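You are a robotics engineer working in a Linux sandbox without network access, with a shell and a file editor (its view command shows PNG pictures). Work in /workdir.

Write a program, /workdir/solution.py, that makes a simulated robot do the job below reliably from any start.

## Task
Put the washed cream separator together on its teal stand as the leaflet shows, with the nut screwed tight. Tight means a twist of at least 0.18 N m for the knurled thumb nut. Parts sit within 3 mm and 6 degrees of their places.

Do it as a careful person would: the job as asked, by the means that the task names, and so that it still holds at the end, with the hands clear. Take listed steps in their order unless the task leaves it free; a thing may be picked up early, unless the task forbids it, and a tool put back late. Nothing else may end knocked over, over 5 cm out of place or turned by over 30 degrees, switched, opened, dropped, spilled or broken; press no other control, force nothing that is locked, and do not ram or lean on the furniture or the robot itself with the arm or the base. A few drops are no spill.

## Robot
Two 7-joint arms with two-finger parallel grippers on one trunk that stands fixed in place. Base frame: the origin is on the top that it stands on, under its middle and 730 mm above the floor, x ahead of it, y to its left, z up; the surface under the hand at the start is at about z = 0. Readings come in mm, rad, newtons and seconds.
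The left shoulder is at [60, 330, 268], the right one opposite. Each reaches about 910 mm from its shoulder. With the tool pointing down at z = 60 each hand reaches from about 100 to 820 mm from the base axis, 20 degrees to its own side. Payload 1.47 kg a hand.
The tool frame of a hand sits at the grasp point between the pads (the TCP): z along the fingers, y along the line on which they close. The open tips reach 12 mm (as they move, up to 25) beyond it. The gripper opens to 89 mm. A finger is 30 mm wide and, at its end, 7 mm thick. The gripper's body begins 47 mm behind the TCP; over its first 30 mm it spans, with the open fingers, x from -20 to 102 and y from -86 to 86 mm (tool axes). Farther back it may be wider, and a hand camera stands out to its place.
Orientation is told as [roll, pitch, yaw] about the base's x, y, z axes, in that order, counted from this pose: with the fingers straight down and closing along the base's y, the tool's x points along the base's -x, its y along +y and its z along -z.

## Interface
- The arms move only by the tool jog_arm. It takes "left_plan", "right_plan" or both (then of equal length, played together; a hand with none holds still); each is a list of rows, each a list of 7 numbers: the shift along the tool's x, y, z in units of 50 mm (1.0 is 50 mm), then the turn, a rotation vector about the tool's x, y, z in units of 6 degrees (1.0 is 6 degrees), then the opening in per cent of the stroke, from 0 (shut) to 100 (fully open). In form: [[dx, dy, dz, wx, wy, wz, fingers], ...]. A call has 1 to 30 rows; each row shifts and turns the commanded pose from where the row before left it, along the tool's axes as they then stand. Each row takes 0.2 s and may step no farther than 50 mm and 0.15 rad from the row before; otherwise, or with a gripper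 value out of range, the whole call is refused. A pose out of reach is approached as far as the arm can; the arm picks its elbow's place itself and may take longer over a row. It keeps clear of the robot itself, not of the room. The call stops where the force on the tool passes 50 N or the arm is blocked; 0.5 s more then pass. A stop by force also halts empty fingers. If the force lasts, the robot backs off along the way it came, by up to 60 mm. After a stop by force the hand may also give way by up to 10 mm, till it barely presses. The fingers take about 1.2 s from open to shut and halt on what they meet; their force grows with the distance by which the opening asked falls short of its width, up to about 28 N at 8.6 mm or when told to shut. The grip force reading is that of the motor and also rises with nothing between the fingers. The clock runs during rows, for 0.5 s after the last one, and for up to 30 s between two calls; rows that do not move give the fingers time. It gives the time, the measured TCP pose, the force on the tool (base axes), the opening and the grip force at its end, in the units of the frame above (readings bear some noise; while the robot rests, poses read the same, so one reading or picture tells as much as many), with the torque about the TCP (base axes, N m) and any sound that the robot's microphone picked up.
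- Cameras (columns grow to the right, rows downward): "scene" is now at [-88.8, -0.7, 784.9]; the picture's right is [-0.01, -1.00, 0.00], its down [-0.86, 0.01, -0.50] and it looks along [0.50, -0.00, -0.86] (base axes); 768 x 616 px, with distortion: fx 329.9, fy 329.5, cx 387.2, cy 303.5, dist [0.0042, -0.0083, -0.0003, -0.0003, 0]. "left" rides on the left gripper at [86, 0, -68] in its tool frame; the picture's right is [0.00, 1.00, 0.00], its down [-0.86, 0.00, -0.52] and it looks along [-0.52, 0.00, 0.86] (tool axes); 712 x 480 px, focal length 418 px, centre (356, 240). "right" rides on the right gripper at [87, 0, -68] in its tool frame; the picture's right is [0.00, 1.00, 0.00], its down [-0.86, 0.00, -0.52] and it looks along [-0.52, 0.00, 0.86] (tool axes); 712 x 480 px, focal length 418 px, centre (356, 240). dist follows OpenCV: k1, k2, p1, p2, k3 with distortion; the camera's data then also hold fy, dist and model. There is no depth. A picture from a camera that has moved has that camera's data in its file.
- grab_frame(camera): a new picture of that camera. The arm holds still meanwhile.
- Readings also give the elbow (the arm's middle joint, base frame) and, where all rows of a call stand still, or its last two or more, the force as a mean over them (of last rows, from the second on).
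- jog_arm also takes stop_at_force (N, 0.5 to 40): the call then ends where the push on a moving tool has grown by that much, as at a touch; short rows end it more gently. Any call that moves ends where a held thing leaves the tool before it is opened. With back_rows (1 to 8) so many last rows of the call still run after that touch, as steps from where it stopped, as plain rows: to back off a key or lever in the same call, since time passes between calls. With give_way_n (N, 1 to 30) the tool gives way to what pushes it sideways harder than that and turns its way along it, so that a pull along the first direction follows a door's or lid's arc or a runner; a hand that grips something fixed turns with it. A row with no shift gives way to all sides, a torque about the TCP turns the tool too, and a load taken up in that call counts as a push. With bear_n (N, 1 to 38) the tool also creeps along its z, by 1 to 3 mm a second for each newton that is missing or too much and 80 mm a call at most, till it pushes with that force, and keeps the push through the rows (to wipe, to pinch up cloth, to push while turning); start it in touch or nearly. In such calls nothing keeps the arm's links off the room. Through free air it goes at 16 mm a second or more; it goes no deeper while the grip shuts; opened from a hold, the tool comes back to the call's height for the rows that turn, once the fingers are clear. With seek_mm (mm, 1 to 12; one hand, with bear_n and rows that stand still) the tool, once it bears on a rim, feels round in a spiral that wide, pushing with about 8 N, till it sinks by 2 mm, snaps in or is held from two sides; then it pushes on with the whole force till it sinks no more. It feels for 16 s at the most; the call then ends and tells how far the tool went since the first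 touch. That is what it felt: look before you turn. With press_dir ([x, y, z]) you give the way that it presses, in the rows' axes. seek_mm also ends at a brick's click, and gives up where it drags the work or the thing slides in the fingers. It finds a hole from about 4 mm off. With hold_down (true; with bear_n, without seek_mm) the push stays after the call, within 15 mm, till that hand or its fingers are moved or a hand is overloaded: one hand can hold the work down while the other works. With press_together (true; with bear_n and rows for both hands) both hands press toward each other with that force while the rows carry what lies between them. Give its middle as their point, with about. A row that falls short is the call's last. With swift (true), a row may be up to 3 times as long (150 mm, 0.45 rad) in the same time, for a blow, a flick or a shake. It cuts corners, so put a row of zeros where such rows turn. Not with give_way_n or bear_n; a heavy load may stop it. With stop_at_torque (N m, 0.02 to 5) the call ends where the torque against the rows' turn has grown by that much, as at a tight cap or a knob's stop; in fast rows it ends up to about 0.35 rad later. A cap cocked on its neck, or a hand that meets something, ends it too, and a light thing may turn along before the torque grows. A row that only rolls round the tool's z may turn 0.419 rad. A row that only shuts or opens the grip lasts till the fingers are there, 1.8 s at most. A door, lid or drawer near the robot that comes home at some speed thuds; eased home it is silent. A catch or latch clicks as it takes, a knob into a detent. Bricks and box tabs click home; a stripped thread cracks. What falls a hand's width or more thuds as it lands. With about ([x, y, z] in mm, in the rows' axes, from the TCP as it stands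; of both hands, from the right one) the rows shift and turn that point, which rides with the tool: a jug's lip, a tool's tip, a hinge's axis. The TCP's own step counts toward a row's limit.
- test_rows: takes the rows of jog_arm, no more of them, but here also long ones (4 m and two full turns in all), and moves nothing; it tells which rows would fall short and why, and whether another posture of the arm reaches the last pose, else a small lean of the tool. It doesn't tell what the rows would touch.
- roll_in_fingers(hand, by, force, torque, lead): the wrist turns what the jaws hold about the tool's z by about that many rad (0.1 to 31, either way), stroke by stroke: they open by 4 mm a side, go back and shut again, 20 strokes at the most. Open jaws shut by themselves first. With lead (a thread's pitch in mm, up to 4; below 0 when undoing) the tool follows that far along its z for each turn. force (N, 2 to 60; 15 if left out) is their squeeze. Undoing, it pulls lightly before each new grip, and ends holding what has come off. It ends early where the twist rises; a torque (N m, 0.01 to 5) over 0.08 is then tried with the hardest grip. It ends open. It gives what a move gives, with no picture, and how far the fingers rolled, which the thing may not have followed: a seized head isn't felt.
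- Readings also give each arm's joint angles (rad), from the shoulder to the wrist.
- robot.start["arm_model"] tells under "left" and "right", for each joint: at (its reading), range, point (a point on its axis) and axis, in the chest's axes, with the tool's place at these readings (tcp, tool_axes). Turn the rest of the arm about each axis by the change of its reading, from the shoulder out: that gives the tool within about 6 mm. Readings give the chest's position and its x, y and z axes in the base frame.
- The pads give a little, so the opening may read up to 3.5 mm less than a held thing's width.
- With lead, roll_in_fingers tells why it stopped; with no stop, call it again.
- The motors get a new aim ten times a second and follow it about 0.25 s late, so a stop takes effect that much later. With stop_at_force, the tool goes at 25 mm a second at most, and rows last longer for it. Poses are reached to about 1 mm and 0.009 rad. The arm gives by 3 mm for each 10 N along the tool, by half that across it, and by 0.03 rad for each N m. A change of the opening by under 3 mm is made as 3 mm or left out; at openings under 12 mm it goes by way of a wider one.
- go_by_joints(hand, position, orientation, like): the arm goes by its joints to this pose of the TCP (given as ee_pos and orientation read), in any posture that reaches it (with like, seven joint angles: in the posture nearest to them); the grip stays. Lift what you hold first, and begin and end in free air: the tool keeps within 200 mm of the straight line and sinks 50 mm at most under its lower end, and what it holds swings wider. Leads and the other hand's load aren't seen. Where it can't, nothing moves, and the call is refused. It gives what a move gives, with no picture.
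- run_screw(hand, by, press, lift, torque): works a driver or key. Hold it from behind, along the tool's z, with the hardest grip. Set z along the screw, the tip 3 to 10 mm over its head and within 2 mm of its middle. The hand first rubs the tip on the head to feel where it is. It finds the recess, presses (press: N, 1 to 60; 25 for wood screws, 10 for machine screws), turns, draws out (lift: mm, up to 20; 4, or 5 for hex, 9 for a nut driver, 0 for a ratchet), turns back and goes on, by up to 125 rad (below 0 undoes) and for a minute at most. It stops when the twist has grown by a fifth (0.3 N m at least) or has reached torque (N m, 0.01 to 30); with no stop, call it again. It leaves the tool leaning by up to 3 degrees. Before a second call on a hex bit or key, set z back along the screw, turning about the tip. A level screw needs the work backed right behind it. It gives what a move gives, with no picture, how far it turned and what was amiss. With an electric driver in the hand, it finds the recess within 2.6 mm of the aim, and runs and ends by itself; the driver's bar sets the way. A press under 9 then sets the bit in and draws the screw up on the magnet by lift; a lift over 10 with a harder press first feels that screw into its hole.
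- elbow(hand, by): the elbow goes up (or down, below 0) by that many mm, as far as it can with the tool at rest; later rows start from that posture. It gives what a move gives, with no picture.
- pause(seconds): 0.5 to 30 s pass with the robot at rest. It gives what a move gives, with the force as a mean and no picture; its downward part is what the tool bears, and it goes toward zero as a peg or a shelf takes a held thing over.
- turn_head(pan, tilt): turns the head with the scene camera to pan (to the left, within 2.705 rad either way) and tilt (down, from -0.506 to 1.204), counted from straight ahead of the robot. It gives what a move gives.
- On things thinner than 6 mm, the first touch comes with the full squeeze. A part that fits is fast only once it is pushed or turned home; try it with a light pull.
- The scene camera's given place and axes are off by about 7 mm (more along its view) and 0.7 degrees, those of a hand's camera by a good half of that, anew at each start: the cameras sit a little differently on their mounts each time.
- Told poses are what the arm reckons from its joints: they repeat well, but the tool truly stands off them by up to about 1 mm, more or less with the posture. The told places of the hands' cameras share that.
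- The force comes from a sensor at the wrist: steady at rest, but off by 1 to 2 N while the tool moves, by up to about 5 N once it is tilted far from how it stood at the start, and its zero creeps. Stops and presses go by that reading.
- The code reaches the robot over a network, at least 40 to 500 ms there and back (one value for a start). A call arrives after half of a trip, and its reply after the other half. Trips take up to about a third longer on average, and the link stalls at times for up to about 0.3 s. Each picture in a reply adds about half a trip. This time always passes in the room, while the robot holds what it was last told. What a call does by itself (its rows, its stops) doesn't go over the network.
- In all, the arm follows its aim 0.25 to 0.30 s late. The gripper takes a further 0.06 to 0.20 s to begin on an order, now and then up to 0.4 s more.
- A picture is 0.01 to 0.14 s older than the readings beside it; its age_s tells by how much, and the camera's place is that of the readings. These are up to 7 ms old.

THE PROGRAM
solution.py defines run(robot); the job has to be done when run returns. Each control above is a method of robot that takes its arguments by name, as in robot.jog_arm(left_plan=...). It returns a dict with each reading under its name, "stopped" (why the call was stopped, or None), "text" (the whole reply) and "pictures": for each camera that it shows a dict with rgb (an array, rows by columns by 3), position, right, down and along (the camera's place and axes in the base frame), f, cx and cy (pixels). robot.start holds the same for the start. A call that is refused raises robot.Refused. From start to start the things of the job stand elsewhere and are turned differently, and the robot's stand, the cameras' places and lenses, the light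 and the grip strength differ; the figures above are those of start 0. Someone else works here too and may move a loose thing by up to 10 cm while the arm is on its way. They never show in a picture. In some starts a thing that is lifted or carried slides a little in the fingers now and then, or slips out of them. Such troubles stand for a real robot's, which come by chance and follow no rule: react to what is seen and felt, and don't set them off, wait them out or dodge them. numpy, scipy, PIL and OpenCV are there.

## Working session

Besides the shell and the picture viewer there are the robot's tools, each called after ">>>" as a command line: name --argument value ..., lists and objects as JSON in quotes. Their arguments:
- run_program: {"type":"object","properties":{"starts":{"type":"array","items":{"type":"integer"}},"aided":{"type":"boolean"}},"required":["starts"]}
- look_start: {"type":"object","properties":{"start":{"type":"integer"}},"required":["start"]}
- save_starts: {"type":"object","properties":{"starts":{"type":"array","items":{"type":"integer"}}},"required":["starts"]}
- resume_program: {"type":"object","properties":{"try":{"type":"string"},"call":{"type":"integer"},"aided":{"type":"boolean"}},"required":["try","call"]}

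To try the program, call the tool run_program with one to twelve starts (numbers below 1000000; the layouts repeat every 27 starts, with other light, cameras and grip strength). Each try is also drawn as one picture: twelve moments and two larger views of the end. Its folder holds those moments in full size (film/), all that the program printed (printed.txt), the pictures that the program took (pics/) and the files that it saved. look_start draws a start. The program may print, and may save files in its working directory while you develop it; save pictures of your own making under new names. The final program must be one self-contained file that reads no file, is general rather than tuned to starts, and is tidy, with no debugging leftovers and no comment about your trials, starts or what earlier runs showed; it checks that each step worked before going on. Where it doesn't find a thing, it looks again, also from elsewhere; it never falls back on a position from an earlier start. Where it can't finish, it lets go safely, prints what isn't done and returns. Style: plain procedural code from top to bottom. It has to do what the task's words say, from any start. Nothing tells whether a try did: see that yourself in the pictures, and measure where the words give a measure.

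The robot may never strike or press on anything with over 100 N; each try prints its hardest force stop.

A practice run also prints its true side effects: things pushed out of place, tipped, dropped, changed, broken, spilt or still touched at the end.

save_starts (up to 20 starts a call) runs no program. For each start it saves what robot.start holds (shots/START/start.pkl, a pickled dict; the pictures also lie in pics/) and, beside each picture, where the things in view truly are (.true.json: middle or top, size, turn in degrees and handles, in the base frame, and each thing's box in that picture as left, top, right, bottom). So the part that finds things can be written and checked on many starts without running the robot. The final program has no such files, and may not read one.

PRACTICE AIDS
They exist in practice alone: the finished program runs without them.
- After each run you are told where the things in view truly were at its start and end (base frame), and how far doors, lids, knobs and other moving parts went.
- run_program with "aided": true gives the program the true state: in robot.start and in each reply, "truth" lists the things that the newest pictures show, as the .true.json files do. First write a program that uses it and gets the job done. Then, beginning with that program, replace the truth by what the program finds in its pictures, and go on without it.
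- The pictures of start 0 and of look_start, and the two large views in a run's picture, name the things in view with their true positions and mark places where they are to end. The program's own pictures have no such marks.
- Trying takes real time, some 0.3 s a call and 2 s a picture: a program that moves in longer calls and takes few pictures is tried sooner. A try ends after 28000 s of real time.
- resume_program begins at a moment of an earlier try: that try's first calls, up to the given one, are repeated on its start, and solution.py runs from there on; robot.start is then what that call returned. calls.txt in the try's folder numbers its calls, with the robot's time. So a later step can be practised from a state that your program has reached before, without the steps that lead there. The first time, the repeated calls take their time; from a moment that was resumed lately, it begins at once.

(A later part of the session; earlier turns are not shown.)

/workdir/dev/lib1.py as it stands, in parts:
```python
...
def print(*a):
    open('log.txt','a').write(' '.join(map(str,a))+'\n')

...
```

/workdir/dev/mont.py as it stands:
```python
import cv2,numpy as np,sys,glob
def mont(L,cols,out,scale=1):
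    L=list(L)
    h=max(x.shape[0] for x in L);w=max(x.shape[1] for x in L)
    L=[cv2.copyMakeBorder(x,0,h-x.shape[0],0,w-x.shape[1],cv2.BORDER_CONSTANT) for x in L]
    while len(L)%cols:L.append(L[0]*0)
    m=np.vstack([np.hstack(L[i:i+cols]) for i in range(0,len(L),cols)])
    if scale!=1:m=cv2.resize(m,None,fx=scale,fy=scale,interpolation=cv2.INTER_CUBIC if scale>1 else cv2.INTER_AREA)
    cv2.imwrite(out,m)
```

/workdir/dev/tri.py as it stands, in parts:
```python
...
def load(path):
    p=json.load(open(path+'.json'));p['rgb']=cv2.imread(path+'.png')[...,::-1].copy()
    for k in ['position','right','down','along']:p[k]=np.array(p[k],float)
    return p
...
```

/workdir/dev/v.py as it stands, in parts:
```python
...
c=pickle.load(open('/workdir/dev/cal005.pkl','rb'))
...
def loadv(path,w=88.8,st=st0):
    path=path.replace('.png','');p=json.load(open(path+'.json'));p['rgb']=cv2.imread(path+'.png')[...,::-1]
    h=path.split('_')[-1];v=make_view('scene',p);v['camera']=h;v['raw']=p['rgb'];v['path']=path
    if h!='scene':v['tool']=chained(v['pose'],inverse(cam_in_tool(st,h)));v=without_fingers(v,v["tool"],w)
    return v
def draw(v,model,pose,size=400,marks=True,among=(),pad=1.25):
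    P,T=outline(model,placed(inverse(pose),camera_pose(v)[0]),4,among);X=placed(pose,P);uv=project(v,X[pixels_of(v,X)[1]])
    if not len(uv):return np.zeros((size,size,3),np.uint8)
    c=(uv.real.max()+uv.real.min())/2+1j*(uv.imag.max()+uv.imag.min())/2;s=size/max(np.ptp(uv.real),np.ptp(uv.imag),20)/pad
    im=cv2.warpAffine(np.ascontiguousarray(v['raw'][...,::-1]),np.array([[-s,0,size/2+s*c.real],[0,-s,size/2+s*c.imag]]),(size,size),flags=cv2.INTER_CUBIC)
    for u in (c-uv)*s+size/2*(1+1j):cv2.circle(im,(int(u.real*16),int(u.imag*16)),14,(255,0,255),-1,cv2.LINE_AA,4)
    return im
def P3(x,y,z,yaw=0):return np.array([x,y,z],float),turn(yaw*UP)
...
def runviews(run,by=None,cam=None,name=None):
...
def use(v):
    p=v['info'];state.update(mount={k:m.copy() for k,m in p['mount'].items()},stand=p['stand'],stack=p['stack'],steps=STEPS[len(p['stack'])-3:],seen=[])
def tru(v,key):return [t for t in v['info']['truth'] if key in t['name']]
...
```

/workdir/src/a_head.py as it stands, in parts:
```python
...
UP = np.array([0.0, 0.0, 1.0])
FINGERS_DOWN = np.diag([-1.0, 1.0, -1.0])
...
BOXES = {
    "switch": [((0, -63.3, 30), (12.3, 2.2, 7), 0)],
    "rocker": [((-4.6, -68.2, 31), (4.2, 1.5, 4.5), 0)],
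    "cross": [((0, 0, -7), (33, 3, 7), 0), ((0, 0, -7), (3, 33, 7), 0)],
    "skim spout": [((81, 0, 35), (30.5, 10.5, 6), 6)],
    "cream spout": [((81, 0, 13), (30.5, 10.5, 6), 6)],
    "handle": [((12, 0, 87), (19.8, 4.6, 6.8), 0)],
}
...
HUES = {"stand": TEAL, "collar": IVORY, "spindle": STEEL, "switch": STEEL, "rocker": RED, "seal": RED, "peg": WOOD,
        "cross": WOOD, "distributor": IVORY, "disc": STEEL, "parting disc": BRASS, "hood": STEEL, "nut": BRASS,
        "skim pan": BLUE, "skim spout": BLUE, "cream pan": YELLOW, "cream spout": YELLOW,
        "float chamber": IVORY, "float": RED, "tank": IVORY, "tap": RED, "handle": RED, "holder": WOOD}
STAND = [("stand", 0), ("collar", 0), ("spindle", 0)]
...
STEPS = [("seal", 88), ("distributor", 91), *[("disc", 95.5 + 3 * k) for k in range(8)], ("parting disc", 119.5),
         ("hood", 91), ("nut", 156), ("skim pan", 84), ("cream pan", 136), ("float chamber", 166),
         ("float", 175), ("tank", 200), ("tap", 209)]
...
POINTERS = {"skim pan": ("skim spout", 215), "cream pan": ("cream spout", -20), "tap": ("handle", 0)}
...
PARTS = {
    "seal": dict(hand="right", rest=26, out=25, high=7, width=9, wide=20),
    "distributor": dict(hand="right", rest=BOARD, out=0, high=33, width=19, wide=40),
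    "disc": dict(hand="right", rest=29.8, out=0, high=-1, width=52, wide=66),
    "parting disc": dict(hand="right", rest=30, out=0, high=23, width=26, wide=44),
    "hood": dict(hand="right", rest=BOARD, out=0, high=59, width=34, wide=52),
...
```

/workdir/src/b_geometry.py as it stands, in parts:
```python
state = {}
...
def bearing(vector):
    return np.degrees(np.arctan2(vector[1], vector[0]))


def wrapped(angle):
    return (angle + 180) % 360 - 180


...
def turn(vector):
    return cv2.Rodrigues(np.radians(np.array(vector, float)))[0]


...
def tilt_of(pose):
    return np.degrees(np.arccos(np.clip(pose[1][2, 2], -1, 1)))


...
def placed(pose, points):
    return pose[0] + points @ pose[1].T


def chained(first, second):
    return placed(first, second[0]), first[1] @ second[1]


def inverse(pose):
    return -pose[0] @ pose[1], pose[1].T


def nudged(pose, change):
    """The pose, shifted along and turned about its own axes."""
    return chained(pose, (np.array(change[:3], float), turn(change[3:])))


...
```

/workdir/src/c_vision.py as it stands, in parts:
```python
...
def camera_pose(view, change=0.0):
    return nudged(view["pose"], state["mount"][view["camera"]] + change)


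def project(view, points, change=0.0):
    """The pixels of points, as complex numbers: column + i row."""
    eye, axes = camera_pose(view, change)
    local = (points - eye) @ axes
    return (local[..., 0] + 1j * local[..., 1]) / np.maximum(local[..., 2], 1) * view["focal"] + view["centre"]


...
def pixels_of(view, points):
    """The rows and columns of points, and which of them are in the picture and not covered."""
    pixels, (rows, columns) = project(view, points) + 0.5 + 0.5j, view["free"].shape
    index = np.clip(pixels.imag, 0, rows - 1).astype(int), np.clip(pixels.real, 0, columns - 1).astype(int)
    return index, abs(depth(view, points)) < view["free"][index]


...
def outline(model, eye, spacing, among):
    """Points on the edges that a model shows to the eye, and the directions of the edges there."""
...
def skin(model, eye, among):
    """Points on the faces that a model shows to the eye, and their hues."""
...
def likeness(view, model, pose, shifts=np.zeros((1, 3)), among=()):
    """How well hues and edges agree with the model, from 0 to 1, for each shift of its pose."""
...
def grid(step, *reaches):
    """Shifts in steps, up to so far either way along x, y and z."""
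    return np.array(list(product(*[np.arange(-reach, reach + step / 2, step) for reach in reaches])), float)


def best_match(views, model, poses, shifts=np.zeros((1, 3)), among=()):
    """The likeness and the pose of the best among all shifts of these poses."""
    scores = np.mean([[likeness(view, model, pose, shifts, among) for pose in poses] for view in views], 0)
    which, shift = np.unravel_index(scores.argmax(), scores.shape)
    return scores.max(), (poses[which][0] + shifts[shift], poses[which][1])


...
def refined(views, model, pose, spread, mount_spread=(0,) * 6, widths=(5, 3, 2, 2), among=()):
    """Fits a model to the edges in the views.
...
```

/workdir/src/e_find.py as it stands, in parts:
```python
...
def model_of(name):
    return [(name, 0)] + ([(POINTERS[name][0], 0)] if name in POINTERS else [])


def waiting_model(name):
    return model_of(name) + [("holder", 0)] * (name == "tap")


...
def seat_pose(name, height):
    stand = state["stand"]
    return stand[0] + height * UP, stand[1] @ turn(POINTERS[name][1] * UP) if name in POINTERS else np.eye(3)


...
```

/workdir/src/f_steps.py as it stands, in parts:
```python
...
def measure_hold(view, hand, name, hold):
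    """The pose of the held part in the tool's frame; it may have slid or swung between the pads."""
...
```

View /workdir/dev/o.png

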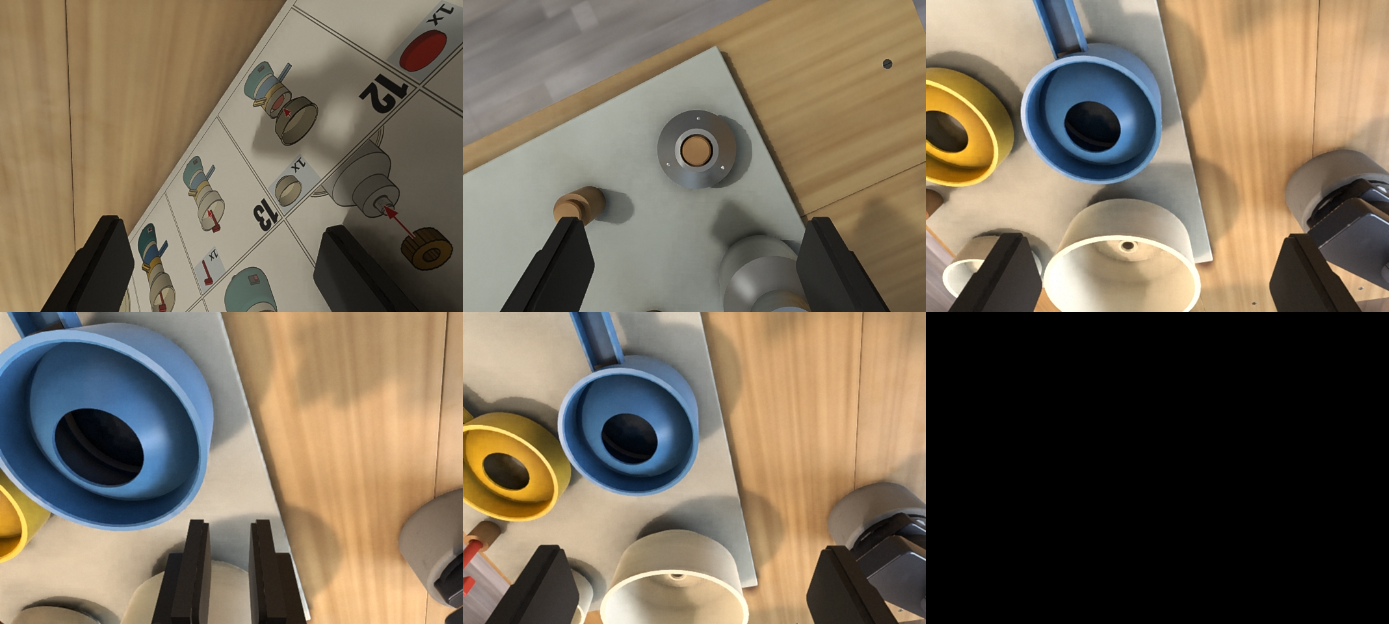

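```bash
cd /workdir; cat > dev/t1.py <<'E'
exec(open('/workdir/dev/v.py').read())
ims=[]
for v in runviews('036_start10',by=['close_look','bring_over','inspect'],name=['skim pan','cream pan','tank','tap']):ims.append(cv2.resize(v['raw'][...,::-1],None,fx=.62,fy=.62))
cv2.imwrite('dev/o.png',np.vstack([np.hstack(ims[i:i+3]) for i in (0,3,6,9)]))
E
rm dev/o.png; python dev/t1.py
```

```text
(no output)
```

View /workdir/dev/o.png

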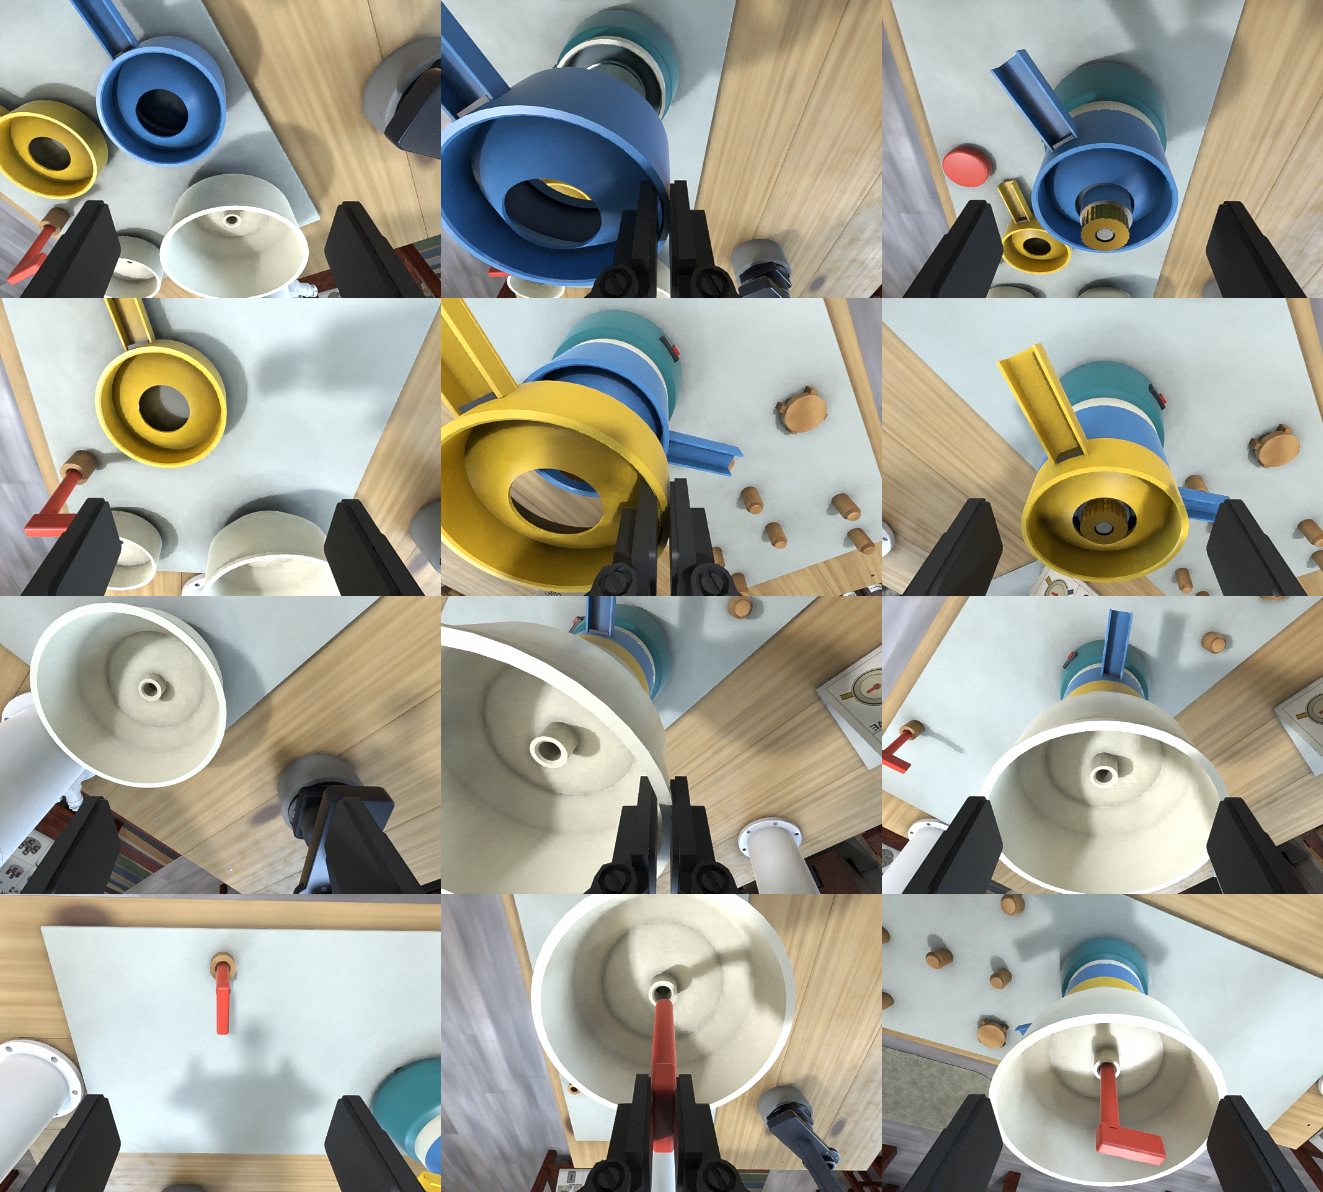

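```bash
cd /workdir; cat > dev/t1.py <<'E'
exec(open('/workdir/dev/v.py').read())
M0={k:m.copy() for k,m in state['mount'].items()}
def setsp(k,q):
    x0,x1,W,t,z,h,f,p=q;x=(x0+x1)/2;L=(x1-x0)/2;z=z-(x-81)*np.tan(np.radians(p))
    BOXES[k]=[((x,0,z+f/2),(L,W-t,f/2),p)]+[((x+h/2*np.sin(np.radians(p)),s*(W-t/2),z+h/2),(L,t/2,h/2),p) for s in(-1,1)]
ims=[]
for name,key,sp,z,c0,y0 in(('skim pan','skim','skim spout',29,(223,42),-43),('cream pan','cream pan','cream spout',7,(330,133),-23)):
    I=[];M=model_of(name)
    for s in(3,4,5,6,7,8,10,12):
        for v in runviews(f'036_start{s}',by=['inspect'],name=[name]):
            use(v);h=dict(STEPS)[name];p=(state['stand'][0]+h*UP,turn(tru(v,key)[0]['yaw']*UP))
            p=best_match([v],M[:1],[p],grid(1,3,3,0))[1];I.append((v,refined([v],M[:1],p,(1,1,0,0,0,0))))
    state['mount']=M0
    for f in sorted(glob.glob('runs/032_start0/pics/*left.png')):
        q=json.load(open(f[:-4]+'.json'));p=P3(*c0,12,y0);c=placed(p,np.array([70,0,20.]))-q['position'];d=c@q['along']
        if 0<d<250 and abs(c@q['right']/d)<.5 and abs(c@q['down']/d)<.35 and -c[2]/np.linalg.norm(c)<.8:
            v=loadv(f);v['info']=dict(mount=M0,stand=None,stack=STAND);s,p=best_match([v],M[:1],[p],grid(1,3,3,0))
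            if s>.45:I.append((v,refined([v],M[:1],p,(1,1,0,0,0,0))))
    def score():
        r=[]
        for v,p in I:use(v);r.append(likeness(v,M[1:],p,among=M[:1])[0])
        return np.mean(r)
    q=np.array([51,111,10.5,2,z,11,2.5,6.]);setsp(sp,q);best=score()
    for st in(1,.5,.25):
        for _ in range(3):
            for i in range(1,8):
                for d in(st,-st):
                    r=q.copy();r[i]+=d;setsp(sp,r);s=score()
                    if s>best and r.min()>.5:best,q=s,r;break
    setsp(sp,q);print(len(I),best,q)
    for v,p in I[:2]+I[-3:]:use(v);ims.append(draw(v,M[1:],p,300,among=M[:1]))
cv2.imwrite('dev/o.png',np.vstack([np.hstack(ims[i:i+5]) for i in (0,5)]))
E
rm dev/o.png; time python dev/t1.py
```

```text
Traceback (most recent call last):
  File "/workdir/dev/t1.py", line 28, in <module>
    r=q.copy();r[i]+=d;setsp(sp,r);s=score()
                                     ~~~~~^^
  File "/workdir/dev/t1.py", line 21, in score
    for v,p in I:use(v);r.append(likeness(v,M[1:],p,among=M[:1])[0])
                                 ~~~~~~~~^^^^^^^^^^^^^^^^^^^^^^^
  File "/workdir/src/c_vision.py", line 158, in likeness
    points, hues = skin(model, eye, among)
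                   ~~~~^^^^^^^^^^^^^^^^^^^
  File "/workdir/src/c_vision.py", line 149, in skin
    seen = unhidden([*model, *among], np.array(points), eye)
  File "/workdir/src/c_vision.py", line 111, in unhidden
    start, ray = np.array([points - middle, unit(eye - points)]) @ np.linalg.inv(sides)
                                                                   ~~~~~~~~~~~~~^^^^^^^
numpy.linalg.LinAlgError: Singular matrix

real	0m2.245s
user	0m2.242s
sys	0m0.185s
```

View /workdir/dev/o.png

```text
The path /workdir/dev/o.png does not exist. Please provide a valid path.
```

```bash
cd /workdir; sed -i 's/r=q.copy();r\[i\]+=d;/r=q.copy();r[i]=max(r[i]+d,1.01);/' dev/t1.py; time python dev/t1.py
```

```text
9 0.648341413357721 [ 51.   110.5   10.5    1.01  29.25  10.25   1.25   7.  ]
9 0.7426524682018713 [ 51.   110.    10.     1.01   7.5   11.25   2.75   6.  ]
real	0m9.683s
user	0m9.659s
sys	0m0.216s
```

View /workdir/dev/o.png

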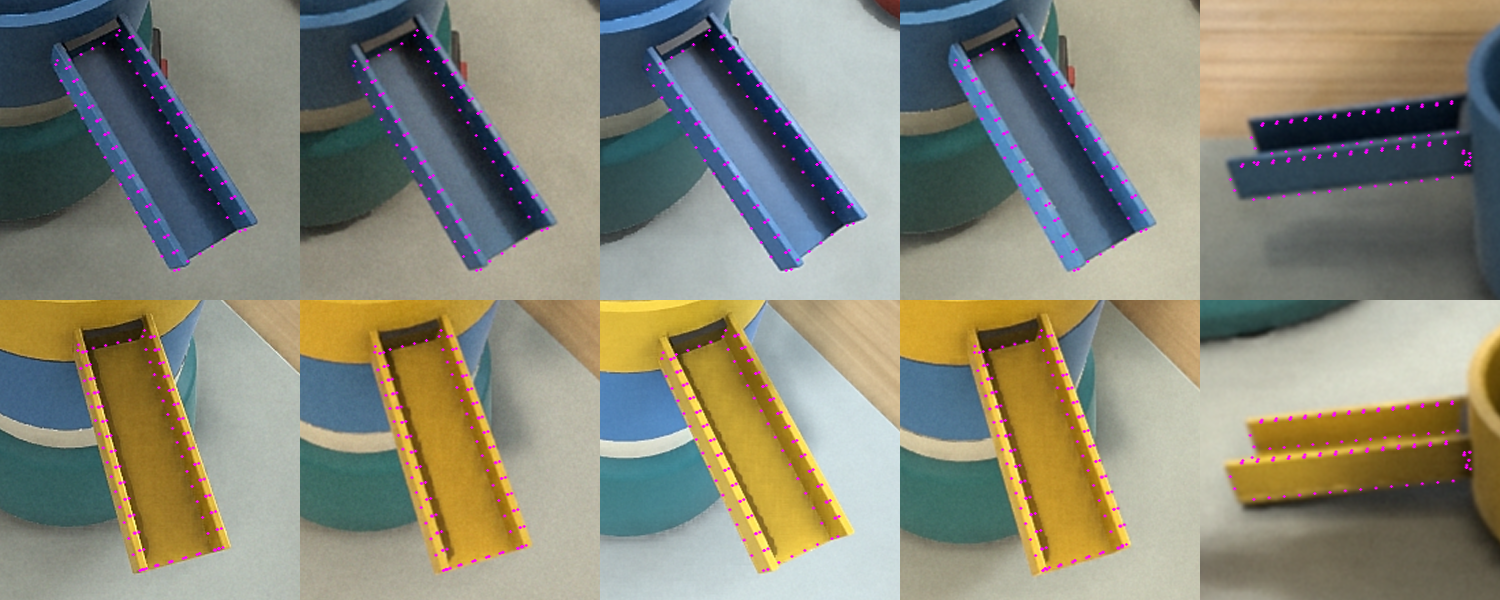

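```bash
cd /workdir; python - <<'E'
p='src/a_head.py';s=open(p).read()
old=s[s.index('    "skim spout": [(('):s.index('    "handle": [((')]
s=s.replace(old,'''    "skim spout": [((81, 0, 30), (30, 9, 1), 7), *[((81, side, 35), (30, 0.9, 6), 7) for side in (-9.8, 9.8)]],
    "cream spout": [((81, 0, 8), (30, 9, 1), 7), *[((81, side, 13), (30, 0.9, 6), 7) for side in (-9.8, 9.8)]],
''')
open(p,'w').write(s)
E
cat > dev/t1.py <<'E'
exec(open('/workdir/dev/v.py').read())
def scan(v,name,p):
    M=model_of(name)
    return best_match([v],M[1:],[nudged(p,(0,0,0,0,0,a)) for a in np.arange(-15,15.1,.5)],among=M[:1])
for name,key in(('skim pan','skim'),('cream pan','cream pan')):
    M=model_of(name)
    for s in(3,4,5,6,7,8,10,11,12,13):
        V=runviews(f'036_start{s}',by=['close_look','bring_over','inspect'],name=[name])[-3:];o=[]
        L=[l for l in open(f'runs/036_start{s}/log.txt') if l.startswith(f"* {V[0]['info']['n']} close_look")][0].split();old=float(L[-1][1:-1])
        v=V[0];use(v);t=tru(v,key)[0];p=P3(float(L[3][1:]),float(L[4]),12,old);p=refined([v],M[:1],p,(1,1,0,0,0,0));sc,p=scan(v,name,p);o+=[old-t['yaw'],bearing(p[1][:,0])-t['yaw'],sc]
        v=V[1];use(v);t=tru(v,key)[0];T=v['tool'];p=(placed(T,np.array([0,-47.7,PARTS[name]['high']+17.5])),turn(t['yaw']*UP));p=refined([v],M[:1],p,(.5,.5,.1,.3,.3,0),widths=(6,4,3,2));sc,p=scan(v,name,p);o+=[bearing(p[1][:,0])-t['yaw'],sc];y1=t['yaw']
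        v=V[2];use(v);t=tru(v,key)[0];p=(state['stand'][0]+dict(STEPS)[name]*UP,turn(t['yaw']*UP));p=best_match([v],M[:1],[p],grid(1,3,3,0))[1];p=refined([v],M[:1],p,(1,1,0,0,0,0));sc,p=scan(v,name,p);o+=[bearing(p[1][:,0])-t['yaw'],sc]
        w=tru(v,'stand')[0]['yaw']+POINTERS[name][1]
        print(name[:4],s,'close old %.1f new %.1f (%.2f) held %.1f (%.2f) insp %.1f (%.2f)'%tuple(o),'true held',wrapped(y1-w),'end',wrapped(t['yaw']-w))
E
python dev/t1.py
```

```text
skim 3 close old 0.9 new -0.1 (0.41) held 0.5 (0.35) insp 0.0 (0.70) true held -3.0 end -2.0
skim 4 close old 0.7 new -0.3 (0.59) held 1.0 (0.25) insp -0.5 (0.51) true held -3.0 end -2.0
skim 5 close old 0.4 new 0.4 (0.61) held 0.5 (0.40) insp 0.0 (0.52) true held 0.0 end 0.0
skim 6 close old -3.8 new -0.3 (0.32) held -0.5 (0.22) insp -0.5 (0.65) true held 5.0 end 6.0
skim 7 close old 1.0 new 0.5 (0.61) held -0.0 (0.41) insp -0.5 (0.67) true held -2.0 end -1.0
skim 8 close old -0.7 new -0.7 (0.67) held 1.0 (0.23) insp 0.0 (0.56) true held 0.0 end 0.0
skim 10 close old 0.7 new 0.7 (0.76) held 1.0 (0.30) insp 0.0 (0.72) true held 0.0 end 2.0
skim 11 close old -3.5 new -0.5 (0.35) held -0.0 (0.29) insp 0.0 (0.50) true held 3.0 end 3.0
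skim 12 close old 0.0 new -1.0 (0.60) held -0.5 (0.34) insp -0.5 (0.63) true held -3.0 end -4.0
skim 13 close old -0.9 new -0.4 (0.33) held 0.0 (0.39) insp -0.5 (0.70) true held 0.0 end 0.0
crea 3 close old 0.9 new -0.1 (0.40) held 0.5 (0.65) insp 0.0 (0.84) true held -2.0 end -2.0
crea 4 close old -0.6 new -0.1 (0.42) held 0.5 (0.68) insp -0.5 (0.57) true held -1.0 end -1.0
crea 5 close old 0.3 new -1.7 (0.54) held 1.0 (0.74) insp 0.0 (0.46) true held -1.0 end -1.0
crea 6 close old -0.5 new -0.5 (0.29) held -3.5 (0.31) insp 0.5 (0.73) true held -4.0 end -3.0
crea 7 close old -0.1 new -2.1 (0.52) held 1.0 (0.78) insp 0.0 (0.57) true held -1.0 end 0.0
crea 8 close old -3.1 new -0.1 (0.36) held -0.0 (0.51) insp 0.0 (0.84) true held 5.0 end 6.0
crea 10 close old -7.5 new 1.0 (0.23) held -0.0 (0.22) insp 0.5 (0.77) true held 9.0 end 8.0
crea 11 close old -4.1 new -0.1 (0.41) held 0.0 (0.35) insp -0.5 (0.82) true held 4.0 end 6.0
crea 12 close old -1.2 new -3.7 (0.46) held 0.0 (0.70) insp -0.5 (0.64) true held 0.0 end 0.0
crea 13 close old -3.5 new -0.5 (0.24) held -0.0 (0.35) insp 0.0 (0.77) true held 3.0 end 3.0
```

```bash
cd /workdir; cat >> dev/v.py <<'E'
def logline(run,n,key):return [l for l in open(f'/workdir/runs/{run}/log.txt') if l.split()[1]==str(n) and key in l]
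def crop(v,X,px=60,size=240,pts=()):
    c=project(v,X);s=size/px
    im=cv2.warpAffine(np.ascontiguousarray(v['raw'][...,::-1]),np.array([[s,0,size/2-s*c.real],[0,s,size/2-s*c.imag]]),(size,size),flags=cv2.INTER_CUBIC)
    for P,col in pts:
        for u in (project(v,P)-c)*s+size/2*(1+1j):
            if abs(u)<2000:cv2.circle(im,(int(u.real*16),int(u.imag*16)),14,col,-1,cv2.LINE_AA,4)
    return im
def outl(v,M,p,among=(),sp=2):return placed(p,outline(M,placed(inverse(p),camera_pose(v)[0]),sp,among)[0])
def sheet(ims,n):
    ims=list(ims)+[ims[0]*0]*(-len(ims)%n);cv2.imwrite('/workdir/dev/o.png',np.vstack([np.hstack(ims[i:i+n]) for i in range(0,len(ims),n)]))
E
cat > dev/t1.py <<'E'
exec(open('/workdir/dev/v.py').read())
ims=[];M=model_of('tap')
for s in(3,4,5,6,7,8,10,11,12,13):
    run=f'036_start{s}';v=runviews(run,by=['bring_over'],name=['tap'])[0];use(v);T=v['tool']
    state['readings']={'left_gripper_width':v['info']['w'],'left_ee_pos':T[0],'left_orientation':Rotation.from_matrix(T[1]@FINGERS_DOWN).as_euler('xyz')}
    h0=(np.array([12,0,107.]),FINGERS_DOWN);h=measure_hold(v,'left','tap',h0);p=chained(T,h)
    k=refined([v],state['stack'][-1:],best_match([v],state['stack'][-1:],[state['stand']],grid(1,5,5,0))[1],(2,2,0,0,0,0))
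    print(s,h[0].round(1),round(tilt_of(p),1),'tank',k[0].round(1),'stand',state['stand'][0].round(1),[(t['centre'],t.get('tilt')) for t in tru(v,'tank')],logline(run,v['info']['n']+1,'bring_over')[0].split('<')[1][:20],v['info']['w'])
    ims.append(crop(v,p[0],90,300,[(outl(v,M,p,sp=4),(255,0,0)),(outl(v,state['stack'][-1:],k,sp=4),(255,0,255))]))
sheet(ims,5)
E
rm dev/o.png; python dev/t1.py
```

```text
3 [ 1.25e+01 -1.00e-01  1.07e+02] 0.2 tank [453.4 -80.3  12. ] stand [453.3 -80.5  12. ] [] 445.0 -72.0 328.0 t0 9.9
4 [ 12.4  -0.3 107. ] 0.2 tank [431.4 -64.1  12. ] stand [431.9 -62.2  12. ] [] 422.7 -55.7 328.5 t0 10.1
5 [ 11.7  -0.  102.2] 0.2 tank [432.5 -60.7  12. ] stand [431.6 -60.8  12. ] [] 425.6 -53.8 325.4 t0 10.1
6 [ 12.4   0.2 107. ] 0.4 tank [454.9 -93.9  12. ] stand [455.4 -93.8  12. ] [([455.0, -94.0, 253.0], 0), ([447.0, -85.0, 303.0], 0)] 446.1 -84.8 328.1 t0 10.1
7 [  9.    0.5 111.8] 3.2 tank [425.6 -73.6  12. ] stand [424.6 -71.8  12. ] [] 422.9 -69.8 331.5 t2 10.1
8 [  8.1  -0.2 113.4] 0.7 tank [419.6 -62.3  12. ] stand [419.4 -60.9  12. ] [([420.0, -62.0, 253.0], 0), ([410.0, -50.0, 302.0], 3)] 411.8 -53.3 327.6 t0 10.0
10 [ 12.   0. 107.] 0.4 tank [428.2 -51.6  12. ] stand [427.5 -51.5  12. ] [] 420.1 -43.4 327.9 t0 9.9
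11 [ 12.1  -0.  107. ] 0.1 tank [457.1 -82.6  12. ] stand [456.6 -80.3  12. ] [([457.0, -82.0, 253.0], 0), ([446.0, -69.0, 304.0], 1)] 448.9 -74.3 328.0 t0 10.1
12 [ 12.3   0.6 107. ] 0.2 tank [451.3 -92.6  12. ] stand [452.2 -91.4  12. ] [] 443.7 -83.6 327.6 t0 10.0
13 [ 1.23e+01 -1.00e-01  1.07e+02] 0.3 tank [426.1 -69.2  12. ] stand [425.8 -68.5  12. ] [] 417.7 -60.4 328.2 t0 10.1
```

View /workdir/dev/o.png

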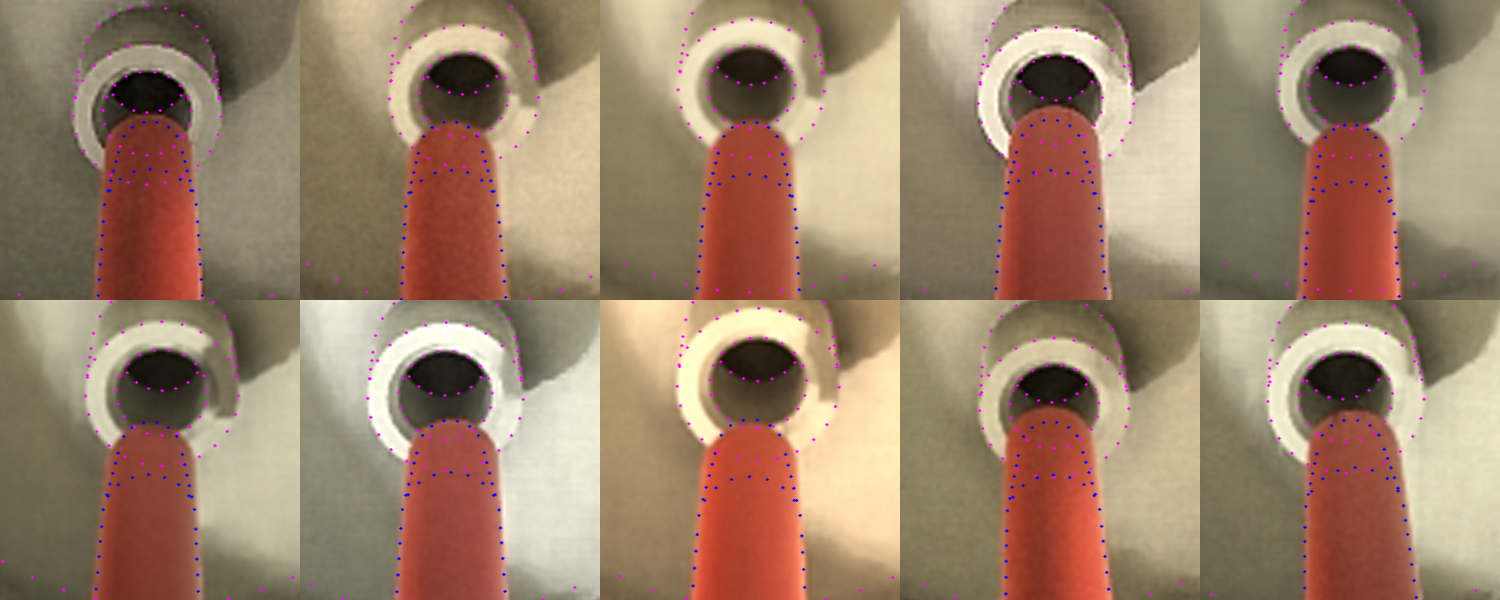

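```bash
cd /workdir; for s in 5 10 4 11; do echo $s; sed -n '/^# .* tap/,$p' runs/036_start$s/log.txt | sed -n '/measure_hold/,$p' | grep -v '^[sd#]' | cut -c1-130 | head -9; done; cat > dev/t1.py <<'E'
exec(open('/workdir/dev/v.py').read())
ims=[];M=model_of('tap')
for s in(3,4,5,6,7,8,10,11,12,13):
    run=f'036_start{s}';v=runviews(run,by=['inspect'],name=['tap'])[0];use(v)
    B=[('tank',-9)];k=refined([v],B,best_match([v],B,[seat_pose('tap',209)],grid(1,6,6,0))[1],(2,2,0,0,0,0),among=M)
    sc,p=best_match([v],M,[nudged(k,(0,0,0,0,a,0)) for a in range(0,10)],grid(.5,2,2,0),among=B)
    p=refined([v],M,p,(1,1,0,.5,3,2),among=B);r=chained(inverse(k),p)
    print(s,round(sc,2),r[0].round(1),Rotation.from_matrix(r[1]).as_rotvec(degrees=True).round(1))
    ims.append(crop(v,placed(p,60*UP),260,300,[(outl(v,M,p,B,sp=4),(255,0,0)),(outl(v,B,k,M,sp=4),(255,0,255))]))
sheet(ims,5)
E
rm dev/o.png; python dev/t1.py
```

```text
5
* 428 measure_hold <10.2 -0.1 104.4 t0.2 y-0.1> 0.63
m 429 jog_ <425.7 -53.8 357.3 t0.2 y134.7> w 10.10 27.90 F [-0.2, 0.3, -0.7]
* 429 bring_over <425.6 -53.8 325.4 t0.2 y134.5>
m 430 jog_ <425.5 -53.8 329.7 t0.1 y134.7> w 10.10 28.20 F [-0.4, 0.4, -1.0]
m 431 jog_ <424.6 -52.8 328.8 t0.2 y134.7> w 10.10 27.90 F [0.1, 0.1, -0.6]
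t 432 jog_ <424.7 -52.8 327.6 t0.1 y134.7> w 10.10 27.40 F [0.0, 0.0, -0.1] stopped in row 2 (left hand): TOUCH
m 433 jog_ <424.7 -52.7 327.4 t0.1 y134.7> w 18.70 0.00 F [-0.6, 0.1, -0.6]
m 434 jog_ <424.6 -52.6 352.5 t0.1 y134.7> w 18.70 0.10 F [-0.5, -0.1, -0.4]
m 435 go_b <413.6 -101.1 346.7 t0.3 y64.5> w 18.70 0.00 F [-0.6, 0.3, -0.7]
10
* 432 measure_hold <12.1 0.1 106.9 t0.3 y0.1> 0.56
m 433 jog_ <420.5 -43.0 359.7 t0.4 y135.6> w 9.90 27.90 F [0.7, -0.2, -0.5]
* 433 bring_over <420.1 -43.4 327.9 t0.3 y135.5>
m 434 jog_ <419.9 -43.3 332.0 t0.4 y135.6> w 9.90 28.60 F [0.5, 0.0, -0.4]
m 435 jog_ <418.8 -42.2 331.0 t0.3 y135.6> w 9.90 28.10 F [1.0, -0.8, -0.5]
t 436 jog_ <418.9 -42.4 327.7 t0.4 y135.6> w 9.90 27.90 F [0.5, -0.2, 0.2] stopped in row 2 (left hand): TOUCH
m 437 jog_ <418.9 -42.4 327.5 t0.4 y135.6> w 18.80 0.10 F [0.4, -0.1, -0.3]
m 438 jog_ <418.8 -42.3 352.5 t0.4 y135.6> w 18.80 0.10 F [0.6, -0.2, -0.6]
m 439 go_b <409.4 -92.5 346.3 t0.0 y65.3> w 18.80 0.10 F [0.6, -0.1, -0.1]
4
* 444 measure_hold <12.3 -0.2 107.5 t0.2 y-0.4> 0.56
m 445 jog_ <422.3 -56.5 360.2 t0.2 y136.6> w 10.10 27.80 F [-0.2, 0.4, 0.3]
* 445 bring_over <422.7 -55.7 328.5 t0.2 y136.4>
m 446 jog_ <422.3 -55.7 332.9 t0.1 y136.6> w 10.10 28.10 F [-0.5, 0.4, 0.4]
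m 447 jog_ <421.2 -55.4 331.7 t0.2 y136.6> w 10.10 28.00 F [-0.1, 0.3, 0.4]
m 448 jog_ <421.0 -55.0 328.2 t0.1 y136.6> w 10.10 28.10 F [-0.3, 0.5, 3.3]
m 449 jog_ <421.3 -54.9 326.9 t0.1 y136.6> w 18.70 0.00 F [-0.4, 0.5, 0.6]
m 450 jog_ <421.3 -54.9 351.1 t0.1 y136.6> w 18.70 0.10 F [-0.3, 0.5, 0.3]
m 451 go_b <413.2 -105.6 346.8 t0.1 y66.4> w 18.70 0.10 F [-1.0, 0.2, -0.2]
11
* 458 measure_hold <11.8 0.0 107.0 t0.1 y0.2> 0.61
m 459 jog_ <448.8 -73.9 360.0 t0.2 y135.0> w 10.10 28.10 F [0.0, 0.0, -0.5]
* 459 bring_over <448.9 -74.3 328.0 t0.1 y134.9>
m 460 jog_ <449.1 -74.6 332.8 t0.2 y135.0> w 10.10 28.30 F [-0.2, 0.1, -0.5]
m 461 jog_ <447.5 -73.2 330.9 t0.2 y135.0> w 10.10 27.30 F [-0.1, -0.5, -0.5]
t 462 jog_ <447.9 -73.2 328.1 t0.1 y135.0> w 10.10 27.60 F [-0.2, 0.0, 0.1] stopped in row 2 (left hand): TOUCH
m 463 jog_ <447.9 -73.2 328.0 t0.1 y135.0> w 18.70 0.10 F [-0.3, 0.1, -0.2]
m 464 jog_ <447.8 -73.9 352.3 t0.1 y135.0> w 18.70 0.10 F [-0.3, 0.0, -0.3]
m 465 go_b <437.7 -124.0 346.8 t0.3 y64.8> w 18.70 0.00 F [-0.1, 0.3, -0.5]
3 0.72 [-0.3 -1.  -0. ] [0.1 5.7 0.2]
4 0.7 [-1.4 -0.2 -0. ] [-0.3  6.8 -0.5]
5 0.71 [ 0.1 -0.9 -0. ] [0.1 1.8 2.3]
6 0.72 [-0.7 -0.3  0. ] [-0.1  6.   0.7]
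7 0.7 [-1.2  0.1 -0. ] [-0.1  6.7 -0.3]
8 0.66 [-0.5 -0.6 -0.1] [ 0.3  6.9 -0.7]
10 0.64 [ 0.1 -1.  -0. ] [0.2 1.9 2.1]
11 0.76 [-1.4 -0.3  0. ] [0.1 7.1 2. ]
12 0.64 [-0.3 -1.8 -0. ] [0.5 6.1 2.6]
13 0.62 [-0.3 -0.4 -0. ] [-0.   5.6  1.4]
```

View /workdir/dev/o.png

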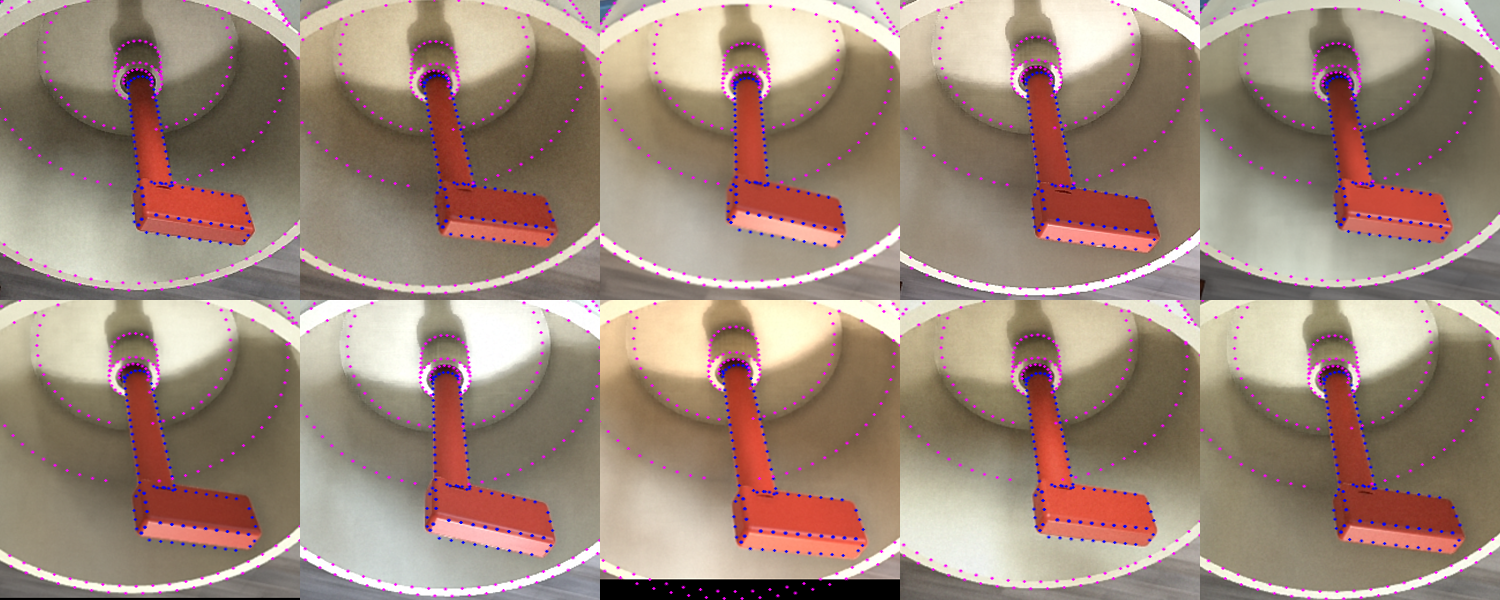

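```bash
cd /workdir; cat >> dev/v.py <<'E'
def logpose(run,n,key):
    L=logline(run,n,key)[0]
    if '<' not in L:return None
    w=L.split('<')[1].split('>')[0].split();return P3(float(w[0]),float(w[1]),float(w[2]),float(w[4][1:]))
R36=[f'036_start{s}' for s in(3,4,5,6,7,8,10,11,12,13)]
E
cat > dev/t1.py <<'E'
exec(open('/workdir/dev/v.py').read())
import collections
H=collections.defaultdict(list)
for run in R36:
    for v in runviews(run,by=['close_look']):
        use(v);name=v['info']['name'];p=logpose(run,v['info']['n'],'close_look')
        if not p:continue
        if name=='tap':p=nudged(p,(0,0,0,0,3.5,0))
        for piece in waiting_model(name):
            X,_=skin([piece],placed(inverse(p),camera_pose(v)[0]),[q for q in waiting_model(name) if q!=piece]);i,ok=pixels_of(v,placed(p,X));ok&=~v['glare'][i]
            H[piece[0]]+=list(v['hues'][i][ok])
for k,h in H.items():
    h=np.array(h);m=np.median(h,0);t=np.array(HUES[k]);miss=np.linalg.norm(h-t,axis=1)/(.07+.2*np.linalg.norm(t-1/3))
    print(k,m.round(3),t,'r pct',np.percentile(h[:,0],[10,90]).round(2),'w',(1/(1+miss**4)).mean().round(2))
import re
S=collections.defaultdict(list)
for run in R36:
    for l in open(f'runs/{run}/log.txt'):
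        if l[0]=='v':
            F=re.findall(r'([a-z ]+):([\d.]+)@',l)
            for n,s in F:S[n.split()[-1],len(F)>1].append(float(s))
for k in sorted(S):print(k,sorted(S[k])[:4],end='; ')
E
python dev/t1.py
```

```text
seal [0.585 0.236 0.179] [0.6  0.22 0.18] r pct [0.52 0.61] w 0.91
distributor [0.355 0.341 0.305] [0.365 0.345 0.29 ] r pct [0.35 0.37] w 0.99
disc [0.346 0.338 0.316] [0.335 0.335 0.33 ] r pct [0.33 0.36] w 0.94
parting disc [0.52  0.363 0.112] [0.51 0.37 0.12] r pct [0.49 0.63] w 0.87
hood [0.349 0.338 0.312] [0.335 0.335 0.33 ] r pct [0.34 0.38] w 0.89
nut [0.494 0.369 0.133] [0.51 0.37 0.12] r pct [0.41 0.51] w 0.85
skim pan [0.202 0.333 0.459] [0.19 0.33 0.48] r pct [0.15 0.28] w 0.82
skim spout [0.237 0.331 0.431] [0.19 0.33 0.48] r pct [0.18 0.33] w 0.66
cream pan [0.499 0.388 0.109] [0.5  0.39 0.11] r pct [0.42 0.56] w 0.84
cream spout [0.442 0.37  0.186] [0.5  0.39 0.11] r pct [0.35 0.51] w 0.6
float chamber [0.363 0.345 0.29 ] [0.365 0.345 0.29 ] r pct [0.35 0.39] w 0.99
float [0.563 0.239 0.198] [0.6  0.22 0.18] r pct [0.45 0.61] w 0.78
tank [0.359 0.346 0.294] [0.365 0.345 0.29 ] r pct [0.34 0.38] w 0.98
tap [0.534 0.261 0.2  ] [0.6  0.22 0.18] r pct [0.47 0.6 ] w 0.75
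handle [0.591 0.236 0.177] [0.6  0.22 0.18] r pct [0.54 0.62] w 0.93
holder [0.431 0.335 0.234] [0.47 0.33 0.2 ] r pct [0.39 0.45] w 0.83
('cream', False) [0.67, 0.68, 0.68, 0.68]; ('cream', True) [0.81, 0.81, 0.81, 0.82]; ('disc', False) [0.61, 0.62, 0.66, 0.67]; ('disc', True) [0.4, 0.56, 0.56, 0.59]; ('distr', False) [0.63, 0.65, 0.66, 0.67]; ('distr', True) [0.61, 0.62, 0.63, 0.63]; ('float', False) [0.62, 0.65, 0.67, 0.67]; ('float', True) [0.58, 0.68, 0.73, 0.73]; ('hood', False) [0.58, 0.62, 0.65, 0.66]; ('hood', True) [0.7, 0.7, 0.72, 0.72]; ('nut', False) [0.58, 0.61, 0.61, 0.63]; ('nut', True) [0.57, 0.58, 0.6, 0.63]; ('parti', False) [0.7, 0.71, 0.72, 0.73]; ('parti', True) [0.72, 0.72, 0.72, 0.75]; ('seal', False) [0.82, 0.82, 0.84, 0.85]; ('seal', True) [0.67, 0.67, 0.69, 0.71]; ('skim', False) [0.64, 0.64, 0.65, 0.67]; ('skim', True) [0.69, 0.73, 0.73, 0.76]; ('tank', False) [0.55, 0.64, 0.65, 0.66]; ('tank', True) [0.62, 0.64, 0.64, 0.67]; ('tap', False) [0.5, 0.58, 0.6, 0.61]; ('tap', True) [0.4, 0.43, 0.45, 0.5]; 
```

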